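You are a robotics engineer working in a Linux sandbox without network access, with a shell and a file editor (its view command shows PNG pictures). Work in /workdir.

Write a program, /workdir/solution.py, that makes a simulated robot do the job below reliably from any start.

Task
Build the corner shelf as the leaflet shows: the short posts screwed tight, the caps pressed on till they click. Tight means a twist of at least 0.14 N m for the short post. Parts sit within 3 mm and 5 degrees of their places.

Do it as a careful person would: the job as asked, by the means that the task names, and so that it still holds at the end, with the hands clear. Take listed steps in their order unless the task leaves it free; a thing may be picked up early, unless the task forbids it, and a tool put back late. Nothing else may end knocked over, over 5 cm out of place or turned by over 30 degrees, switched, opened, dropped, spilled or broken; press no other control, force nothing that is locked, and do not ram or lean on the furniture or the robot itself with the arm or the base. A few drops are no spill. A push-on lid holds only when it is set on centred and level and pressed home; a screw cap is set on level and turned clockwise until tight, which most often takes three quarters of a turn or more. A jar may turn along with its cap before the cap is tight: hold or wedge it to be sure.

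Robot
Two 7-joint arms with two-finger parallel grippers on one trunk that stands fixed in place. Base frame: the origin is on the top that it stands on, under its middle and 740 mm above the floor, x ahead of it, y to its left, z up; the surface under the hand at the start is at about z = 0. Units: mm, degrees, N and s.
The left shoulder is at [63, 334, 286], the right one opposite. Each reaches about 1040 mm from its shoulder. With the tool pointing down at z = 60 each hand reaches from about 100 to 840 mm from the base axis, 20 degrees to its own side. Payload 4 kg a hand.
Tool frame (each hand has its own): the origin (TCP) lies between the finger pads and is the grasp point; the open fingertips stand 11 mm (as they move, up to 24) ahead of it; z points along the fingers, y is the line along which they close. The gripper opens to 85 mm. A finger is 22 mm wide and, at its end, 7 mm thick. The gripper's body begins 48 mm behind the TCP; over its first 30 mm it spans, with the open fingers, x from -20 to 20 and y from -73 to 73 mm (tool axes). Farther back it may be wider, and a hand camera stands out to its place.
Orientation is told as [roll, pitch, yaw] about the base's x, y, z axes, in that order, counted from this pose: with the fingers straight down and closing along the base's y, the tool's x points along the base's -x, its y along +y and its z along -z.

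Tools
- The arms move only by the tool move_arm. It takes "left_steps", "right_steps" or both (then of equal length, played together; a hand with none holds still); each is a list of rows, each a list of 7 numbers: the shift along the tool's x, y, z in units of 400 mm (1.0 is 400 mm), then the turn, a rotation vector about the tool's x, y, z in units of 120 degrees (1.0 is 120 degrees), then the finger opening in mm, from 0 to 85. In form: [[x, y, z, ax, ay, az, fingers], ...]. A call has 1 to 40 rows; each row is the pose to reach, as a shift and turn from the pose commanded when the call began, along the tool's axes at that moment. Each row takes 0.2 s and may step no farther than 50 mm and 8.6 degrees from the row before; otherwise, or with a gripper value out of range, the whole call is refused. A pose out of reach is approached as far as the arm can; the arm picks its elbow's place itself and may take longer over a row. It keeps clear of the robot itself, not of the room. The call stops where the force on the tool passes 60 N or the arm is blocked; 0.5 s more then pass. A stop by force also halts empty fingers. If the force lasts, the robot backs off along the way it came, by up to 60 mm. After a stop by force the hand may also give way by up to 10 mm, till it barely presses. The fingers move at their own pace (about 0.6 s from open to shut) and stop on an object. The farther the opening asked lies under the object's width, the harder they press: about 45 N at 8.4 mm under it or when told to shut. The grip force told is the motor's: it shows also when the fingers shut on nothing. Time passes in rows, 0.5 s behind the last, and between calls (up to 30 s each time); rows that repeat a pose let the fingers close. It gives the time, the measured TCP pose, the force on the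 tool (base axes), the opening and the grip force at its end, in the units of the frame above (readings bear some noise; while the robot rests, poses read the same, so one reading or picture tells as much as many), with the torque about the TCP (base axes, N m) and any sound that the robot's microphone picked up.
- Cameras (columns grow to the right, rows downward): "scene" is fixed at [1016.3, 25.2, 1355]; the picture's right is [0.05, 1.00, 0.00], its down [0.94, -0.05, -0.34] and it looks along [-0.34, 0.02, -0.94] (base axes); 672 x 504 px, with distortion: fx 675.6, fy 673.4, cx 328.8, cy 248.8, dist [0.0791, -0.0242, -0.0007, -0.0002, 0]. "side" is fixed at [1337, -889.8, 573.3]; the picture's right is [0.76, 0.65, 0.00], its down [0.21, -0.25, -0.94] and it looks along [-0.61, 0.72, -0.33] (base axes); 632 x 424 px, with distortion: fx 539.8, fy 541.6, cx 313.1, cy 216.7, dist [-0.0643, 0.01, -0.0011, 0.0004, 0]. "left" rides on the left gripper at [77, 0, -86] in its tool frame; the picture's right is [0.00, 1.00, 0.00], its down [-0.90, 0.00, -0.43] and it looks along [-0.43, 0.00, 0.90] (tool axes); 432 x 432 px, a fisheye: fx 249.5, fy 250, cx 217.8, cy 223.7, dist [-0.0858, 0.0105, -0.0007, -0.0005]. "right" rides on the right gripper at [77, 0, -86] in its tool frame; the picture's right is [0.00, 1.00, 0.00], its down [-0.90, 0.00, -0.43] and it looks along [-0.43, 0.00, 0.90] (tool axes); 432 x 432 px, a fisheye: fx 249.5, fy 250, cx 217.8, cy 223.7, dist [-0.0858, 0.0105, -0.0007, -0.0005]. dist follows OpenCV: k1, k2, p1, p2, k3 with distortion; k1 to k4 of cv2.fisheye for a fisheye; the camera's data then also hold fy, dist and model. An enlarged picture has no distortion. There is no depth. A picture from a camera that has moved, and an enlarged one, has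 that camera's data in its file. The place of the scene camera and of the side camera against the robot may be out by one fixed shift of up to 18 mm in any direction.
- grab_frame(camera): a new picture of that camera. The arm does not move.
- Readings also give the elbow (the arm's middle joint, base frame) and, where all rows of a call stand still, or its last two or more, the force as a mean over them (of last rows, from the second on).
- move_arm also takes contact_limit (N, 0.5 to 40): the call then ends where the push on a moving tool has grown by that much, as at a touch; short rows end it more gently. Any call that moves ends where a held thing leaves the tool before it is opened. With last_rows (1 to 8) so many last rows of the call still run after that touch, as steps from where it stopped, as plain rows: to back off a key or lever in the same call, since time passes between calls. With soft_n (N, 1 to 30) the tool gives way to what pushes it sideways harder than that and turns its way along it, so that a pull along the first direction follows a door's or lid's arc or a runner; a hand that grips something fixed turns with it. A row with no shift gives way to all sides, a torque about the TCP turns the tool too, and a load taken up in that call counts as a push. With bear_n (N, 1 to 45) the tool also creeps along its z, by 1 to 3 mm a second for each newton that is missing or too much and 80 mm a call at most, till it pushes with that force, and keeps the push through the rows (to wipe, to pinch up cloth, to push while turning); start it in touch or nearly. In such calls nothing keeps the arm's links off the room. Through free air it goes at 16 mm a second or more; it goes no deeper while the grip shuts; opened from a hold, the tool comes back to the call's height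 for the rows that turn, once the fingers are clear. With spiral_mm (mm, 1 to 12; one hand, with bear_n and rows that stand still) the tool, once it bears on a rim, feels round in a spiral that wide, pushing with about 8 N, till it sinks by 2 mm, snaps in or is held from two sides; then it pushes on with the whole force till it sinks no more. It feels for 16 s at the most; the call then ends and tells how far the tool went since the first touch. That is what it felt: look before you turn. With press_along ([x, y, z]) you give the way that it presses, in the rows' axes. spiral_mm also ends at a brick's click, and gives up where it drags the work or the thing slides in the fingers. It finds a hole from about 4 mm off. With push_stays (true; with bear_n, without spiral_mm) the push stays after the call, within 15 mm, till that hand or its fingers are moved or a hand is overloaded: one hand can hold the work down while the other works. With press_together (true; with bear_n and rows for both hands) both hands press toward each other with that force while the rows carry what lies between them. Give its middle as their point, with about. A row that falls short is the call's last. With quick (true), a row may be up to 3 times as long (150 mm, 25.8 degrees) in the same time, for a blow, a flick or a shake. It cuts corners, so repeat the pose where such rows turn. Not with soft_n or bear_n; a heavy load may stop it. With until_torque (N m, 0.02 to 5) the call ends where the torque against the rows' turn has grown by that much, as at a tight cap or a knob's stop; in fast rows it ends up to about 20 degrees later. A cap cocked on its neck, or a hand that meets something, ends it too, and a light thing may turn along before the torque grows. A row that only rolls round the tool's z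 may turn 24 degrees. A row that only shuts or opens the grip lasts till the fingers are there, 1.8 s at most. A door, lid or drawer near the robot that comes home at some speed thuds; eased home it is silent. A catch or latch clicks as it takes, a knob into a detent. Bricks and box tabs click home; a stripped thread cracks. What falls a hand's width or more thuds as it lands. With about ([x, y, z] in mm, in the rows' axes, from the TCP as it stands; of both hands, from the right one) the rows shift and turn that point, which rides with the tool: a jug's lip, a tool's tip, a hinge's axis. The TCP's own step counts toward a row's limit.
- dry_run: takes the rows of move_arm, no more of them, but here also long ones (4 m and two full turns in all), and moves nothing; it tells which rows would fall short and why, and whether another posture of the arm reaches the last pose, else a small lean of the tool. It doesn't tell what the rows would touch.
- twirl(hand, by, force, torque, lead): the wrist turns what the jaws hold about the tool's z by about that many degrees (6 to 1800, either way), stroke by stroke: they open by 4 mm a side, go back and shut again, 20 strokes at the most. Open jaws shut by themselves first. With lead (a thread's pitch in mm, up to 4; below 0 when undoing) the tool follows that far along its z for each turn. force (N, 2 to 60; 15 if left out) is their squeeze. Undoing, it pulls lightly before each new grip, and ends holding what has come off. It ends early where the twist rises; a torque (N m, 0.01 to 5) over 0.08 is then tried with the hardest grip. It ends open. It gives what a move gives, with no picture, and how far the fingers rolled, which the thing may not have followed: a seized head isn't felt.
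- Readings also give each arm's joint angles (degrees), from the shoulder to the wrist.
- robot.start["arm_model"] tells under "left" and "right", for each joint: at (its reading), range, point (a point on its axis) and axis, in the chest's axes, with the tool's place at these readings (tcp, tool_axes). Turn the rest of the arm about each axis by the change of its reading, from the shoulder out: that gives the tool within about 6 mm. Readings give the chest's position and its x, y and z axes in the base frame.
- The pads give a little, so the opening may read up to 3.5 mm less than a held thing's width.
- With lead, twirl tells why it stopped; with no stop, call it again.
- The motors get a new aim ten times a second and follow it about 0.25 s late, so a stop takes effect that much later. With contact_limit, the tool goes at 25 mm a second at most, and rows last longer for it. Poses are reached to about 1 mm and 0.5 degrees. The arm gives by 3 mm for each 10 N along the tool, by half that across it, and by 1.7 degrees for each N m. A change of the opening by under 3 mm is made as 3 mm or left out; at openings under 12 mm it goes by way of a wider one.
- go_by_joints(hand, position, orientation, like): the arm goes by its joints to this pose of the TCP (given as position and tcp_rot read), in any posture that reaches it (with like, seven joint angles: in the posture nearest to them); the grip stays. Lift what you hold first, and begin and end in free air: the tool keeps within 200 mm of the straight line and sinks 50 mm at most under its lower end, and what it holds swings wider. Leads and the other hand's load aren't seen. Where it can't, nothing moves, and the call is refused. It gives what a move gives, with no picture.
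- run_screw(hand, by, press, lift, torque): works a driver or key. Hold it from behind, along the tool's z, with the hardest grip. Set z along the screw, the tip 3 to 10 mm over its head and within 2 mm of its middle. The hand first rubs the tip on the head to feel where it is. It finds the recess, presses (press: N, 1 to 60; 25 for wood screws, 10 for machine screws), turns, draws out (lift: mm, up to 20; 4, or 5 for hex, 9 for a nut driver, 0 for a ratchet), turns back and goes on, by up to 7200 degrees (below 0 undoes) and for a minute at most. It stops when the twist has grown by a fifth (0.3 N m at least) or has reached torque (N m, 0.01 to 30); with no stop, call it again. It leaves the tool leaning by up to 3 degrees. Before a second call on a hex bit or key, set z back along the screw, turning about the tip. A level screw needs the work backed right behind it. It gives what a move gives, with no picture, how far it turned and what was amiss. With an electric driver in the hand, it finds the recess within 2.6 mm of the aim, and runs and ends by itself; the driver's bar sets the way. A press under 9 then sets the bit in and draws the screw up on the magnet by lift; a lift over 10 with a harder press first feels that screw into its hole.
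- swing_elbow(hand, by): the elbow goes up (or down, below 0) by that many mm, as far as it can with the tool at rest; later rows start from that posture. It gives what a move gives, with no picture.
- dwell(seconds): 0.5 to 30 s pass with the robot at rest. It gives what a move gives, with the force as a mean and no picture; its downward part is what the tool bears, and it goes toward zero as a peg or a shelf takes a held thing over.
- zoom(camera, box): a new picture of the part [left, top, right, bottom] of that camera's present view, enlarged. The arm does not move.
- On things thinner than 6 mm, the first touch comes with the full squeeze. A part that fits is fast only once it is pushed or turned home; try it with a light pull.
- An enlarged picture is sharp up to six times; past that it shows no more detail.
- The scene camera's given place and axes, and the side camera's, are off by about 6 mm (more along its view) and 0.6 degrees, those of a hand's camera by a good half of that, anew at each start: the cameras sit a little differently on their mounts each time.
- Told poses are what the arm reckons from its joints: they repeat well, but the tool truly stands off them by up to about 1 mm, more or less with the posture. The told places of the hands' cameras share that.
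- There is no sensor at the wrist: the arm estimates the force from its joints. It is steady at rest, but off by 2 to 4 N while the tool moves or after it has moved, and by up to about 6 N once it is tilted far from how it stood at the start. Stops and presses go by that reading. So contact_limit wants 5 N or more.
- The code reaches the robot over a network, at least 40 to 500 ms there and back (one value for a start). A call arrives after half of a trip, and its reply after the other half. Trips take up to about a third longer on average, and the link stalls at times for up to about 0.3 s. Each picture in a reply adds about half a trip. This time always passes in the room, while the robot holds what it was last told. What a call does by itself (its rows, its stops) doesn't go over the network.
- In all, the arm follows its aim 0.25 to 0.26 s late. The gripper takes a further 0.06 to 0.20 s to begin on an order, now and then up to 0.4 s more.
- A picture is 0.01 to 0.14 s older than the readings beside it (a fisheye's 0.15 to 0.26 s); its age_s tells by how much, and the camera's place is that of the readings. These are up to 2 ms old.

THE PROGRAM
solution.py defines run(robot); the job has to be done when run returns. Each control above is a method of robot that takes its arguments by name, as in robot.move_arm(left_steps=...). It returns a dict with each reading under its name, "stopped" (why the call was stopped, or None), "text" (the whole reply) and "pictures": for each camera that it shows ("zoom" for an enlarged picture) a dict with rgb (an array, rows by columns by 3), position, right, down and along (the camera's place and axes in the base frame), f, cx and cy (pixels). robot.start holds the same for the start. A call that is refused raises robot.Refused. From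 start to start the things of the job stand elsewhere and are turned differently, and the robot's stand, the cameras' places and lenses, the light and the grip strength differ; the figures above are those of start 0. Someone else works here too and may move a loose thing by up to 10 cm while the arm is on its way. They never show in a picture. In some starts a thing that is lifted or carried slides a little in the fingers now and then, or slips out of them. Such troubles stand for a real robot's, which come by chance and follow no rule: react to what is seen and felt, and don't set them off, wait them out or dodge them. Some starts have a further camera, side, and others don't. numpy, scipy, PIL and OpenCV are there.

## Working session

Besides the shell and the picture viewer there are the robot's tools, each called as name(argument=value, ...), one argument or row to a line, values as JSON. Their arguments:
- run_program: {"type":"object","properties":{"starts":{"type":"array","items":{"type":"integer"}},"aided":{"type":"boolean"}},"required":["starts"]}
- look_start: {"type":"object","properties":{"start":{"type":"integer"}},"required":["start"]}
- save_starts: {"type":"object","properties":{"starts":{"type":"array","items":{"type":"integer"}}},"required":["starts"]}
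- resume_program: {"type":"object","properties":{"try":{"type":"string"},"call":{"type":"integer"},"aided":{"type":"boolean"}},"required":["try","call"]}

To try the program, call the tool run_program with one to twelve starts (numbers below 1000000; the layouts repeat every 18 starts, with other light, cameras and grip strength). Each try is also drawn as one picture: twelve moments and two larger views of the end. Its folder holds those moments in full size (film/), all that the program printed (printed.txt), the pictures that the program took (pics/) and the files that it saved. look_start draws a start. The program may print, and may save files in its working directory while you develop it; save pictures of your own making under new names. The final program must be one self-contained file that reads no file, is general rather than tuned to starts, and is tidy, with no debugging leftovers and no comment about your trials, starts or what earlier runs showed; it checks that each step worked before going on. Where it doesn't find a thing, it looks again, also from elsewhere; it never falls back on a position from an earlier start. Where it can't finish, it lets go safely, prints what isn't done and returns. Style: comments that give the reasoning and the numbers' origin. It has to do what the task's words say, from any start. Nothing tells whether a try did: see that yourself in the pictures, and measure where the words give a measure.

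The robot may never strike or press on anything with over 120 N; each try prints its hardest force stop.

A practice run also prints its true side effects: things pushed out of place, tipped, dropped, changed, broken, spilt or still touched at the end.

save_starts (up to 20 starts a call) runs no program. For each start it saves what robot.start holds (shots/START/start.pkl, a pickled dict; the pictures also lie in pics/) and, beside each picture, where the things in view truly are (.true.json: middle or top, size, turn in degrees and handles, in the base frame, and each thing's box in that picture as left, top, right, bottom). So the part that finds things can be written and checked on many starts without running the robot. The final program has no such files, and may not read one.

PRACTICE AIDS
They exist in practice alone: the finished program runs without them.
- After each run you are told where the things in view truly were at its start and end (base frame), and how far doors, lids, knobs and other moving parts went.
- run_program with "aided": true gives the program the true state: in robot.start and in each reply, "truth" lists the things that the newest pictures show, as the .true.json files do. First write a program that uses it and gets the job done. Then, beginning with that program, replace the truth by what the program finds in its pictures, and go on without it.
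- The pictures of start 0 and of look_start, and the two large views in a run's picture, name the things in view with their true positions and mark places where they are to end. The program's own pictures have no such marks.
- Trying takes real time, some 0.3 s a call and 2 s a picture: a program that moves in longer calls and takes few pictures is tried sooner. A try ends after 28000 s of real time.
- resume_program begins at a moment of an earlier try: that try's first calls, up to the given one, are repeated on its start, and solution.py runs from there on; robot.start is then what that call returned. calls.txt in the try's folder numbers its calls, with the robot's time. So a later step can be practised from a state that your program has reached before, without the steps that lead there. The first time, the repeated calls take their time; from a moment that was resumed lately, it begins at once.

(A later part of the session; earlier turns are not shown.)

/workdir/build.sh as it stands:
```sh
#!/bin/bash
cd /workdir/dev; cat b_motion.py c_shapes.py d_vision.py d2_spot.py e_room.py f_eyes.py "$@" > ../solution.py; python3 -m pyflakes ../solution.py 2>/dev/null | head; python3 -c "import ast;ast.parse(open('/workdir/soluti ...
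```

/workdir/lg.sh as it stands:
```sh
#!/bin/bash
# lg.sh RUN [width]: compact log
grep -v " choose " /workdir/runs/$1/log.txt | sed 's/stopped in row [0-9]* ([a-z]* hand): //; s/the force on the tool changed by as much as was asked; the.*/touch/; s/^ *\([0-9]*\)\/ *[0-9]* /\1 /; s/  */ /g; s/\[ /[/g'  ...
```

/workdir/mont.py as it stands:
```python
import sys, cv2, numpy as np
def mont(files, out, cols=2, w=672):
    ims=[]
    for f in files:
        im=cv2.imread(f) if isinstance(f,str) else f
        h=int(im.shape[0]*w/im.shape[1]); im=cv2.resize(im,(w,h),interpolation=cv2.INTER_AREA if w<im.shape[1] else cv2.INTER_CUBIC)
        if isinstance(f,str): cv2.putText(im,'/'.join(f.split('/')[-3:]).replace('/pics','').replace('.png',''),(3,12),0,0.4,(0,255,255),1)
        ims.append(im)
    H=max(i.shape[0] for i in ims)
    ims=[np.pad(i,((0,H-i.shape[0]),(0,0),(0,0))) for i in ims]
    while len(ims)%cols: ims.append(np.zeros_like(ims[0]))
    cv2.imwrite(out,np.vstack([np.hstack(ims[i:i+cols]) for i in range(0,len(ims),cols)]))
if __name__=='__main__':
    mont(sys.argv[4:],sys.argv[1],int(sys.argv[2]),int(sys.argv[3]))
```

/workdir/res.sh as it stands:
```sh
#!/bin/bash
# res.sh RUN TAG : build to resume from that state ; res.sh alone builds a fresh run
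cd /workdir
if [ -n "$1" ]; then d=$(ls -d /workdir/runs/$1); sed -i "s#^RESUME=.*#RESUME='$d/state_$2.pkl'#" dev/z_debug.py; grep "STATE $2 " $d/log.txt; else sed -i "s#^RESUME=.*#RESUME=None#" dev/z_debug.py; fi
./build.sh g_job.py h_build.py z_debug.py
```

```bash
cd /workdir; for s in 0 3 9 12 13 14 15 16 17 6; do echo "== $s"; ./lg.sh 025_start$s 190 | grep "TROUBLE\|SLID\|FAR\|NOREACH\|drag_clear\|spiral\|RAISED" ; ./lg.sh 025_start$s | grep -c " jump "; done
```

```text
== 0
486 look_in_hand [right] => None st 0.66 0.66 wide 0.88 SLID | t90->88 shift [-0.4 -0.7 2.3] | TRUE-s [-0.1 0.6 -2.3] t90 y-180.0 #25 (2s)
790 look_in_hand [right] => None st 0.34 0.34 wide 0.71 SLID | t0->1 shift [-1.5 2.1 3.3] | TRUE-s [-4.9 9.3 -3.4] t8 y-75.0 #36 (2s)
820 play right {'bear_n': 8, 'spiral_mm': 4} 5 goal [398.2 107.1 91.6] at [401.8 97.1 85.6] F [4.5 -1.7 6.9] w 23.2 T [0.8 6.1 4.7] stop: | the right tool went since the first touch: [3.8, -
1272 look_in_hand [right] => None st 0.00 0.04 wide 0.72 SLID | t0->1 shift [0.2 -0.6 -1.6] | TRUE-h [-0.1 0.6 1.3] t0 y90.0 #61 (4s)
1282 look_in_hand [right] => None st 0.14 0.15 wide 0.75 SLID | t0->0 shift [0.3 0.1 1.2] | TRUE-h [-0.1 0.1 0.5] t0 y90.0 #62 (6s)
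2
== 3
258 play right {'bear_n': 8, 'spiral_mm': 4} 5 goal [403.7 0. 92.5] at [401.3 -1. 88. ] F [0.6 -1.5 8.4] w 23.1 T [2.7 3.7 1.1] stop: | the right tool went since the first touch: [-2.3, -0.7
778 play left {'bear_n': 8, 'spiral_mm': 4} 5 goal [401.6 131.2 93.9] at [403.6 131. 88.3] F [-0.2 4.4 -0.4] w 23.1 T [-5.1 -0.6 3.7] stop: it sank and bears again, or is held from two sides
968 look_in_hand [right] => None st 0.15 0.18 wide 0.59 SLID | t0->1 shift [-0.4 -0.2 -0.6] | TRUE-h [0.8 -1. 0. ] t1 y90.0 #36 (5s)
1217 look_in_hand [left] => None st 0.13 0.13 wide 0.65 SLID | t0->0 shift [-0.4 0.3 -1.5] | TRUE-h [0.6 0. 0.4] t1 y90.0 #54 (4s)
2
== 9
230 play right {'bear_n': 8, 'spiral_mm': 4} 5 goal [401.9 2.6 96.4] at [406.3 0.2 90.6] F [1.1 -0.3 0. ] w 23.5 T [2.7 1.1 2.3] stop: it sank and bears again, or is held from two sides; the
670 NOREACH right 9 P[397.3 107.7 149.7] lean45 cam-60 [4.1 103.1 -135.1 91.4 88.4 96.6 175.1] right hand would fall short: row 2, 3, 4, 5, 6, 7, 8, 9 (row 2: joint 7 at its end (1 is at the
713 play right {'bear_n': 8, 'spiral_mm': 4} 5 goal [397.2 108.5 108.5] at [397.3 109.8 102.7] F [0.8 1.7 6.8] w 23.1 T [2.4 1.2 0.1] stop: | the right tool went since the first touch: [-0.4
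1185 look_in_hand [right] => None st 0.07 0.07 wide 0.77 SLID | t0->0 shift [-0.1 -0.2 -2.5] | TRUE-h [0.2 0.3 0. ] t1 y90.0 #51 (6s)
2
== 12
212 play right {'bear_n': 8, 'spiral_mm': 4} 5 goal [355.6 -47.8 93.9] at [357.2 -49.9 88. ] F [-0.2 1.5 -0.6] w 23.3 T [1.2 0.6 -0.5] stop: it sank and bears again, or is held from two side
486 play right {'bear_n': 8, 'spiral_mm': 4} 5 goal [458.3 -55.5 91.7] at [458.6 -55.5 86.3] F [-11. -0.3 8.1] w 24.0 T [0.2 -0.9 2. ] stop: | the right tool went since the first touch: [-0.
1057 play left {'bear_n': 8, 'spiral_mm': 4} 5 goal [341.6 -44.3 201.9] at [342.4 -43.9 189.2] F [2.8 -3.6 6.9] w 23.5 T [-0.6 2. 0.9] stop: | the left tool went since the first touch: [0.5,
1074 NOREACH left 7 P[650.6 279. 175.7] lean0 cam135 [-15.1 49.9 -62.6 81.6 44.8 75.1 175.4] left hand would fall short: row 5, 6, 7 (row 5: joint 7 at its end (1 is at the shoulder); short 
1074 NOREACH left 49 P[650.6 279. 175.7] lean0 cam135 [-15.1 49.9 -62.6 81.6 44.8 75.1 175.4] left hand would fall short: row 3, 4, 5, 6, 7, 8, 9, 10, 11, 12, 13, 14 (row 3: joint 6, 7 at it
3
== 13
1167 look_in_hand [left] => None st 0.23 0.22 wide 0.76 SLID | t0->1 shift [-0.5 -1.1 -2. ] | TRUE-h [0.3 0.5 0.6] t1 y90.0 #52 (5s)
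1175 look_in_hand [left] => None st 0.24 0.24 wide 0.71 SLID | t0->1 shift [-0.4 -0.3 3.7] | TRUE-h [0.5 0.7 -1.3] t0 y90.0 #53 (7s)
1368 set_on [cap] => RAISED (0s)
1368 TROUBLE Mishap('no cap is to be seen') 
2
== 14
443 approach [right, S[551.6 -321.2 26.6] t90 b-157, P[567.2 -314.7 43.2] lean15 cam23, 37.20] => RAISED #17 (9s)
443 take [right P[567.2 -314.7 43.2] lean15 cam23 -> P[584.4 -77. 43.3] lean15 cam-90 open 37/37] => RAISED (9s)
443 set_on [short post] => RAISED (27s)
443 TROUBLE Mishap('a short post is no longer where it was') 
584 play right {'bear_n': 8, 'spiral_mm': 4} 5 goal [509.3 -8.7 76.5] at [508.8 -9.3 71.4] F [-1.5 -2.4 -0.5] w 23.2 T [1.7 0.1 -1.2] stop: it sank and bears again, or is held from two sides
1373 look_in_hand [right] => None st 0.10 0.10 wide 0.73 SLID | t0->1 shift [-0. -0.3 -1.5] | TRUE-h [0.3 0.4 0.4] t1 y90.0 #58 (5s)
2
== 15
848 take [right P[438.8 -275. 70.4] lean4 cam-0 -> P[438.5 -17.5 138.2] lean0 cam1 open 19/19] => RAISED (20s)
848 TROUBLE Mishap('a holed tier did not come up') 
854 look_in_hand [right] => None st 0.01 0.01 wide 0.65 SLID | t4->3 shift [-1. -0.6 8. ] | TRUE-h [0.6 -0.3 0.2] t3 y90.0 #30 (4s)
940 take [right P[441.2 -275.8 70.3] lean4 cam0 -> P[438.5 -17.5 138.2] lean0 cam1 open 19/19] => RAISED (17s)
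940 TROUBLE Mishap('a holed tier did not come up') 
946 look_in_hand [right] => None st 0.03 0.03 wide 0.60 SLID | t4->3 shift [-1.1 -1. 8. ] | TRUE-h [-0.1 -0.2 0.3] t4 y90.0 #37 (4s)
1032 take [right P[443.6 -269.9 71.5] lean4 cam-2 -> P[438.5 -17.8 138.2] lean0 cam1 open 19/19] => RAISED (17s)
1032 TROUBLE Mishap('a holed tier did not come up') 
1037 look_in_hand [right] => None st 0.02 0.02 wide 0.57 SLID | t3->5 shift [-1.5 1. 7.2] | TRUE-h [0.6 -0.5 1. ] t4 y88.0 #44 (4s)
1123 take [right P[445.1 -269.5 70.6] lean5 cam-2 -> P[438.5 -17.6 138.2] lean0 cam1 open 19/19] => RAISED (18s)
1123 TROUBLE Mishap('a holed tier did not come up') 
1128 look_in_hand [right] => None st 0.08 0.08 wide 0.64 SLID | t3->4 shift [0.1 -0.5 8.8] | TRUE-h [0.9 0.1 -0. ] t4 y88.0 #51 (4s)
1212 approach [right, H[449.5 -195.3 42.5] t4 b-2, P[448.9 -267.2 65.3] lean4 cam-2, 19.00] => RAISED #57 (14s)
1212 take [right P[448.9 -267.2 65.3] lean4 cam-2 -> P[438.4 -17.6 138.2] lean0 cam1 open 19/19] => RAISED (14s)
1212 TROUBLE Mishap('the fingers met something on their way to a holed tier') 
1291 look_in_hand [left] => None st 0.10 0.10 wide 0.68 SLID | t0->1 shift [-0.2 0.9 -5.1] | TRUE-h [0.5 -0.1 -0.2] t1 y91.0 #64 (5s)
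1370 play left {'bear_n': 8, 'spiral_mm': 4} 5 goal [391.3 4.5 203.8] at [393.7 5.2 188. ] F [-0.5 0.4 -0.1] w 23.5 T [0. 0.1 -0.3] stop: it sank and bears again, or is held from two sides; 
1541 approach [right, H[451.1 -196.2 43.1] t4 b-2, P[382.2 -195.3 71.3] lean4 cam88, 19.00] => RAISED #81 (8s)
1541 take [right P[382.2 -195.3 71.3] lean4 cam88 -> P[367.3 50.8 242.7] lean0 cam91 open 19/19] => RAISED (8s)
1541 TROUBLE Mishap('a holed tier is no longer where it was') 
1622 approach [right, H[452.4 -196.7 42.9] t5 b-2, P[382. -196.3 69.9] lean5 cam88, 19.00] => RAISED #87 (12s)
1622 take [right P[382. -196.3 69.9] lean5 cam88 -> P[367.2 50.8 242.7] lean0 cam91 open 19/19] => RAISED (12s)
1622 TROUBLE Mishap('the fingers met something on their way to a holed tier') 
1699 approach [right, H[451.1 -195.6 42. ] t4 b-2, P[461.9 -268.4 64.6] lean4 cam-2, 19.00] => RAISED #93 (11s)
1699 take [right P[461.9 -268.4 64.6] lean4 cam-2 -> P[450.9 -17.4 242.7] lean0 cam1 open 19/19] => RAISED (11s)
1699 TROUBLE Mishap('the fingers met something on their way to a holed tier') 
1771 approach [right, H[451.4 -196. 42.9] t4 b-2, P[382.8 -182.2 71.8] lean4 cam88, 19.00] => RAISED #99 (8s)
1771 take [right P[382.8 -182.2 71.8] lean4 cam88 -> P[367.1 63.9 242.7] lean0 cam91 open 19/19] => RAISED (8s)
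1771 TROUBLE Mishap('a holed tier is no longer where it was') 
1859 look_in_hand [right] => None st 0.10 0.10 wide 0.50 SLID | t0->4 shift [-0.1 1.3 3.8] | TRUE-h [0.5 0.1 0.5] t4 y91.0 #106 (4s)
2126 set_on [cap] => RAISED (0s)
2126 TROUBLE Mishap('no cap is to be seen') 
2
== 16
1158 NOREACH left 7 P[699.9 390.1 176.4] lean0 cam135 [-28.2 73.1 -98.4 75. 75.9 102. 175.2] left hand would fall short: row 3, 4, 5, 6, 7 (row 3: joint 6, 7 at its end (1 is at the shoulder
1158 NOREACH left 49 P[699.9 390.1 176.4] lean0 cam135 [-28.2 73.1 -98.4 75. 75.9 102. 175.2] left hand would fall short: row 2, 3, 4, 5, 6, 7, 8, 9, 10, 11, 12, 13, 23, 24, 25 (row 2: joint
1283 look_in_hand [left] => None st 0.17 0.18 wide 0.73 SLID | t0->0 shift [-0.2 -0.8 -1. ] | TRUE-h [0.7 0.7 -0.4] t1 y90.0 #52 (5s)
1294 look_in_hand [left] => None st 0.51 0.54 wide 0.74 SLID | t0->1 shift [0.5 0.2 0.7] | TRUE-h [0.3 0.8 -0.2] t1 y90.0 #53 (8s)
3
== 17
255 play right {'bear_n': 8, 'spiral_mm': 4} 5 goal [400.8 6. 97.4] at [405.4 4.5 91.6] F [0.6 -1.3 2.9] w 23.1 T [4.7 -1.1 -1.8] stop: it sank and bears again, or is held from two sides; th
730 play left {'bear_n': 8, 'spiral_mm': 4} 5 goal [392.8 131.9 107.9] at [395.1 134.9 102.2] F [-1.7 -0.1 0.3] w 23.1 T [3.6 -1.5 0.9] stop: it sank and bears again, or is held from two sid
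934 look_in_hand [left] => None st 0.15 0.15 wide 0.67 SLID | t0->1 shift [-0.4 -0.6 -0.3] | TRUE-h [1.3 0.4 -0.4] t1 y91.0 #33 (5s)
1189 look_in_hand [right] => None st 0.31 0.30 wide 0.67 SLID | t0->0 shift [-0.4 -0.6 -0.7] | TRUE-h [-0.1 0.4 -0. ] t0 y90.0 #51 (6s)
2
== 6
218 play right {'bear_n': 8, 'spiral_mm': 4} 5 goal [393.9 -83.2 95. ] at [396.1 -80.2 88.9] F [2. 0.5 0. ] w 23.2 T [2.4 0.4 1.3] stop: it sank and bears again, or is held from two sides; t
930 look_in_hand [left] => RAISED #38 (5s)
930 set_on [long post] => RAISED (33s)
930 TROUBLE Mishap('a long post is not to be seen in the left hand') 
1193 approach [right, C[534.7 -393.3 23.8] t0 b-162, P[533.7 -394.1 48.1] lean15 cam-144, 40] => RAISED #58 (18s)
1193 take [right P[533.7 -394.1 48.1] lean15 cam-144 -> P[390.3 -91.4 251.7] lean15 cam44 open 40/31] => RAISED (18s)
1193 set_on [cap] => RAISED (44s)
1193 TROUBLE Mishap('a cap is no longer where it was') 
1396 TROUBLE Mishap('a cap is not home') 
2
```

```bash
cd /workdir && ./lg.sh 025_start15 250 | awk '$1>=800 && $1<=945' | grep -v "STATE\|let_go"; ./lg.sh 025_start15 250 | grep -m1 survey_tiers;  ./lg.sh 025_start15 250 | grep "take \[" | head -5 | cut -c1-120; python3 mont.py /tmp/m.png 1 1000 runs/025_start15/dbg/028*.jpg runs/025_start15/dbg/029*.jpg
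```

```text
816 review [right] => None s0.60[389.5 121. 37.8] b0.75[366.3 -21.1 22.6] s0.61[391.8 5.6 32.9] s0.51[506.9 6.7 32.2] s0.53[390.4 120.2 32.4] #26 (8s)
816 === WORK 4 holed tier
816 square_up [] => None (0s)
824 review [right] => None s0.53[390.4 120.2 32.4] b0.74[366.5 -20.9 22.5] s0.59[391.8 5.9 32.9] s0.44[506.9 7.1 32.4] s0.58[390.7 120. 32.2] #27 (9s)
832 inspect_tier [[436.6 -204.8 49.1], [41. 21.]] => H[439.4 -203.7 43.1] t4 b-0 #28 (10s)
846 approach [right, H[438. -203. 42.4] t4 b-0, P[439.5 -274.8 65.4] lean4 cam-0, 19.00] => None h0.4 TRUE-h [12. 12. 10.6] t0 y90.0 #29 (13s)
847 play right {} 1 goal [436.6 -273.5 65.5] at [438.8 -275. 70.4] F [-0.7 -3.2 9.8] w 4.8 T [3.1 1.3 2. ] stop: | 
848 play right {} 4 goal [438.8 -275. 110.4] at [437.5 -274. 105.3] F [-0.4 1.6 -2.3] w 4.8 T [-3.1 -0.8 0.6] stop: | 
848 take [right P[438.8 -275. 70.4] lean4 cam-0 -> P[438.5 -17.5 138.2] lean0 cam1 open 19/19] => RAISED (20s)
848 TROUBLE Mishap('a holed tier did not come up') 
854 look_in_hand [right] => None st 0.01 0.01 wide 0.65 SLID | t4->3 shift [-1. -0.6 8. ] | TRUE-h [0.6 -0.3 0.2] t3 y90.0 #30 (4s)
859 feel -12.0 went -4.8 True
862 set_down [right P[438.8 -275. 70.4] lean4 cam-0 -> P[438.8 -275. 70.4] lean4 cam-0 open 19/19] => None H[438.6 -204.5 51.2] t4 b0 (18s)
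870 survey_tiers [] => None [H[437.3 307.2 49.3] t1 b-0, H[438.8 -205.1 48.9] t0 b0] #31 (4s)
870 clear_shelf [] => None (0s)
881 review [right] => None h0.20 b0.77[366.4 -21.1 22.6] s0.58[391.8 5.8 32.9] s0.47[506.9 6.9 32.4] s0.55[390.4 120.1 32. ] #32 (10s)
901 inspect [[699.1 54.8 14.8], 45.00] => [C[696.4 53.6 9.3] t180 b114] #33 (11s)
901 survey [holed tier] => None [L[599.9 399.6 72.1] t0 b-71, L[600. 334.6 72. ] t0 b-56, L[599.9 269.6 71.9] t0 b118, C[578.8 19.8 24.1] t0 b-97, H[437.3 307.2 49.3] t1 b-0, H[438.8 -205.1 48.9] t0 b0, C[696.4 53.6 9.3] t180 b114] (22s)
901 === WORK 4 holed tier
901 square_up [] => None (0s)
916 review [right] => None c0.36[702.6 50.5 12.9] b0.74[366.5 -21. 22.5] s0.55[391.9 6. 33.3] s0.40[506.9 7.1 32.8] s0.56[390.5 120.4 32.5] #34 (9s)
925 inspect_tier [[438.8 -205.1 48.9], [40. 20.]] => H[441.7 -204.2 43.5] t4 b0 #35 (8s)
938 approach [right, H[440. -203.2 42.4] t4 b0, P[442.4 -275.4 65.4] lean4 cam0, 19.00] => None h0.4 TRUE-h [12. 12.2 10.6] t0 y90.0 #36 (11s)
939 play right {} 1 goal [441. -274.3 65.4] at [441.2 -275.8 70.3] F [-1.6 -1.5 10.3] w 4.8 T [1. 1. 0.2] stop: | 
940 play right {} 4 goal [441.2 -275.8 110.3] at [440.3 -274.5 105.1] F [-0.9 1.8 -4. ] w 4.8 T [-2.8 -2.1 1.9] stop: | 
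940 take [right P[441.2 -275.8 70.3] lean4 cam0 -> P[438.5 -17.5 138.2] lean0 cam1 open 19/19] => RAISED (17s)
940 TROUBLE Mishap('a holed tier did not come up') 
84 survey_tiers [] => None [H[437.4 307.2 49.5] t1 b-0, H[436.6 -204.8 49.1] t1 b-0] #2 (4s)
216 take [right P[627.2 -140.6 41.6] lean45 cam45 -> P[403.9 -1.7 87.4] lean45 cam-30 open 37/37] => None (24.1, array([
427 take [right P[582.3 -378.9 28.5] lean37 cam3 -> P[508.1 -8.2 71.1] lean53 cam-88 open 37/37] => None (24.1, array([-
637 take [right P[571.8 -254.8 43.2] lean37 cam-135 -> P[397.5 106.4 99.1] lean53 cam-60 open 37/37] => None (23.1, arra
848 take [right P[438.8 -275. 70.4] lean4 cam-0 -> P[438.5 -17.5 138.2] lean0 cam1 open 19/19] => RAISED (20s)
940 take [right P[441.2 -275.8 70.3] lean4 cam0 -> P[438.5 -17.5 138.2] lean0 cam1 open 19/19] => RAISED (17s)
```

View /tmp/m.png

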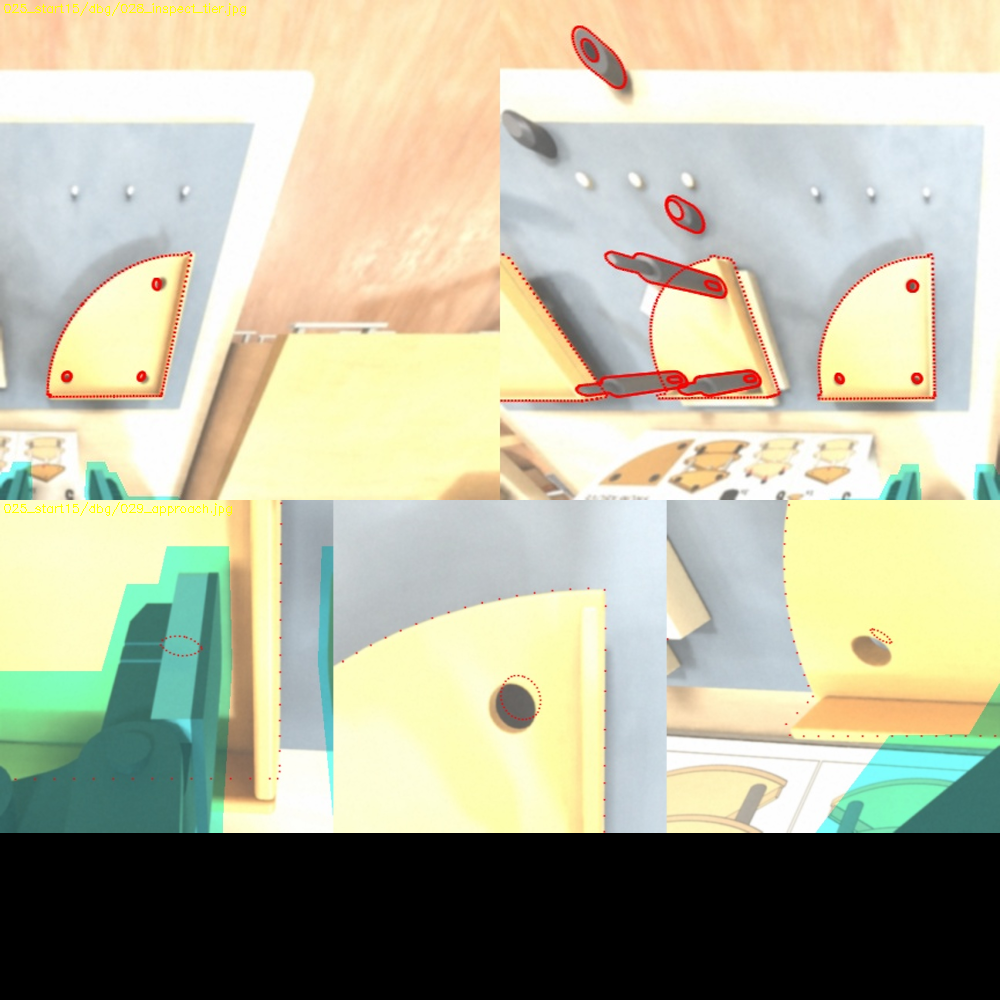

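```bash
cd /workdir && ./lg.sh 025_start0 230 | awk '$1>=700 && $1<=840' | grep -v "STATE\|let_go\|twirl"; ./lg.sh 025_start14 230 | awk '$1>=425 && $1<=500' | grep "inspect"; ./lg.sh 025_start6 250 | awk '$1>=920 && $1<=945 || $1>=1170 && $1<=1230 || $1>=1360 && $1<=1440' | grep -v "STATE\|let_go\|survey\|clear_sh"; python3 mont.py /tmp/m.png 2 500 runs/025_start0/dbg/036*.jpg runs/025_start14/dbg/017*.jpg runs/025_start6/dbg/038*.jpg runs/025_start6/dbg/058*.jpg
```

```text
707 inspect [[464.2 -301.5 14.9], 25] => [S[463. -304.7 26.2] t90 b127] #31 (9s)
731 approach [right, S[463.9 -304.7 26.2] t90 b127, P[479.1 -325.7 45.4] lean0 cam127, 37.20] => None s0.7 TRUE-s [-0.9 -0.3 0.8] t90 y-143.0 #32 (16s)
736 take [right P[467.4 -347.2 46.2] lean0 cam128 -> P[584.6 -33.1 45.9] lean0 cam-90 open 37/37] => None (23.2, array([-11.3, 32. , -12.4, 111.2, 10.9, 38. , 119.7])) (24s)
745 look_in_hand [right] => None st 0.73 0.73 wide 0.93 | t89->89 shift [0. -0.1 0. ] | TRUE-s [0.6 -0.5 0.1] t89 y3.0 #33 (2s)
750 feel -12.0 went -8.3 True
754 set_down [right P[467.4 -347.2 46.2] lean0 cam128 -> P[584.6 -33.1 45.9] lean0 cam-90 open 37/37] => None S[585. -59.9 26.5] t90 b-90 (26s)
760 inspect [[585. -59.9 14.9], 25] => [S[584.7 -60. 26.4] t90 b-90] #34 (8s)
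778 approach [right, S[585.6 -60.1 26.4] t90 b-90, P[584.7 -62.4 41.4] lean45 cam90, 37.20] => None s0.7 TRUE-s [-0.6 0.1 0.6] t90 y0.0 #35 (13s)
781 take [right P[586.3 -62.7 41. ] lean45 cam91 -> P[396.6 108.5 87.3] lean45 cam-60 open 37/37] => None (23.2, array([-4.5, 53.6, -16.4, 88.7, -47.4, 45.5, 122. ])) (17s)
790 look_in_hand [right] => None st 0.34 0.34 wide 0.71 SLID | t0->1 shift [-1.5 2.1 3.3] | TRUE-s [-4.9 9.3 -3.4] t8 y-75.0 #36 (2s)
796 feel -46.0 went -26.4 True
798 sound_out [right, short post, P[397.7 107.1 78.3] lean44 cam-60] => 4.62 peg s0.90[389.1 121.3 31.9]TRUE-s [-6.1 11.7 101.1] t8 y-75.0 (11s)
803 feel -18.0 went -6.2 True
820 play right {'bear_n': 8, 'spiral_mm': 4} 5 goal [398.2 107.1 91.6] at [401.8 97.1 85.6] F [4.5 -1.7 6.9] w 23.2 T [0.8 6.1 4.7] stop: | the right tool went since the first touch: [3.8, -10.4, -5.8]
823 play right {} 4 goal [416.4 68.4 116.9] at [414.3 70.4 113.7] F [3.4 2.1 -1.3] w 36.8 T [-1.7 5.8 4.5] stop: | 
824 set_on [short post] => None (169s)
834 approach [right, S[389.7 120.3 84.9] t0 b0, P[389.1 121.3 108.5] lean0 cam-60, 37.20] => None s0.6 TRUE-s [0.3 -0.3 0.1] t0 y-78.0 #37 (8s)
431 inspect [[550. -321.4 14.9], 25] => [S[551.6 -321.2 26.6] t90 b-157] #16 (11s)
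491 inspect [[551.6 -321.2 14.9], 45.00] => [S[548. -296.2 26.2] t90 b-108] #20 (13s)
920 approach [left, L[598.8 234.4 72. ] t0 b85, P[596.3 228.9 85.4] lean15 cam-114, 37.80] => None l0.8 TRUE-l [1.2 0.6 -0. ] t0 y90.0 #37 (8s)
923 take [left P[597. 228.3 86.3] lean15 cam-114 -> P[498.5 -96.6 181.8] lean15 cam-150 open 38/38] => None (23.5, array([8.6, 42.6, -17.8, 83.1, 31.4, 59.4, 75. ])) (11s)
930 look_in_hand [left] => RAISED #38 (5s)
930 set_on [long post] => RAISED (33s)
930 TROUBLE Mishap('a long post is not to be seen in the left hand') 
938 look_in_hand [left] => None st 0.91 0.90 wide 0.93 | t0->0 shift [0. -0. 0.1] | TRUE-l [0.6 0.7 -1. ] t0 y90.0 #39 (2s)
943 feel -12.0 went -8.9 True
945 set_down [left P[597. 228.3 86.3] lean15 cam-114 -> P[597. 228.3 86.3] lean15 cam-114 open 38/38] => None L[598.9 233.9 72. ] t0 b42 (16s)
1193 approach [right, C[534.7 -393.3 23.8] t0 b-162, P[533.7 -394.1 48.1] lean15 cam-144, 40] => RAISED #58 (18s)
1193 take [right P[533.7 -394.1 48.1] lean15 cam-144 -> P[390.3 -91.4 251.7] lean15 cam44 open 40/31] => RAISED (18s)
1193 set_on [cap] => RAISED (44s)
1193 TROUBLE Mishap('a cap is no longer where it was') 
1215 review [right] => None c0.00 h0.88[363. -118. 205.7] c0.05 c0.06 c0.04 #60 (11s)
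1361 look_in_hand [left] => None st 0.78 0.80 wide 0.82 | t0->0 shift [0.1 -0. 1.4] | TRUE-p [0.1 -0.6 -1.3] t0 y-164.0 #68 (2s)
1369 feel -44.0 went -28.9 True
1370 sound_out [left, cap, P[504.1 -92.8 242.8] lean0 cam89] => 0.13 peg l0.49[504.2 -92.8 215.9]TRUE-l [-0.2 -0.2 -47.9] t0 y-179.0 (14s)
1374 feel -16.0 went -11.4 True
1377 set_on [cap] => None (85s)
1385 feel -12.0 went -9.1 False
1396 review [left] => None l0.49[504.2 -92.8 215.9] h0.85[362.3 -117.7 206.3] c0.78[388.4 -91.9 216.3] c0.74[502.7 -93.4 216.9] c0.05 #69 (12s)
1396 TROUBLE Mishap('a cap is not home') 
1413 review [left] => None c0.05 h0.88[362.5 -117.6 205.9] c0.78[388.6 -91.7 216. ] c0.74[503. -93.2 216.8] c0.04 #71 (12s)
1418 === WORK 10 cap
1435 feel -12.0 went -7.2 True
1436 play left {'bear_n': 12} 5 goal [502.9 -93.2 257.8] at [503.5 -93.4 257.4] F [-1. 0.9 11.9] w 0.0 T [-2. -1.2 1.2] stop: | 
1436 SOUND move_arm [('heard', 'snap')]
1438 play left {'bear_n': 20} 5 goal [502.9 -93.2 257.8] at [503.8 -93.6 256.6] F [-3.3 1.4 19.7] w 0.0 T [-0.9 -3.3 1.6] stop: | heard: snap
1439 play left {} 4 goal [503.8 -93.6 301.6] at [503.6 -93.5 286.2] F [-0.3 -0.3 -0.1] w 0.0 T [-0.9 -1.7 -1.1] stop: | 
```

View /tmp/m.png

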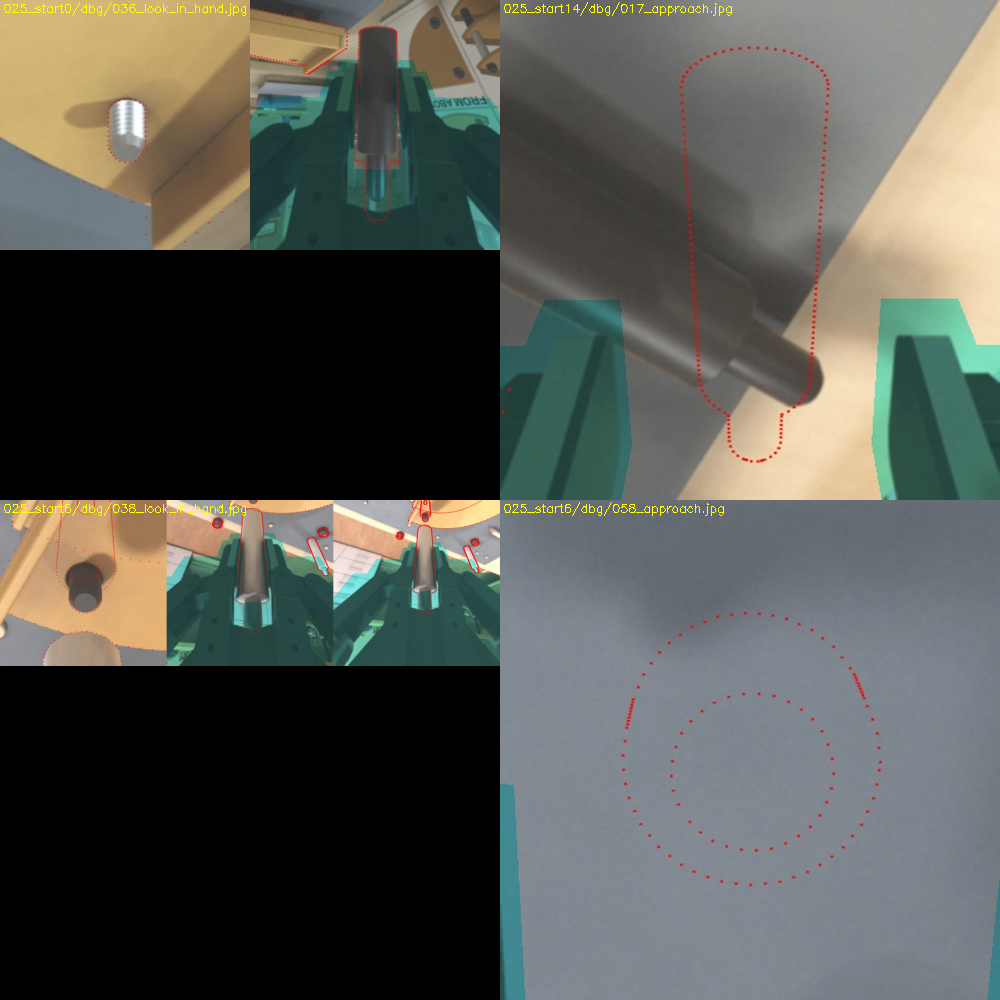

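```bash
cd /workdir/dev && cat build.sh res.sh && wc -l *.py && cat b_motion.py
```

```text
cat: build.sh: No such file or directory
cat: res.sh: No such file or directory
```

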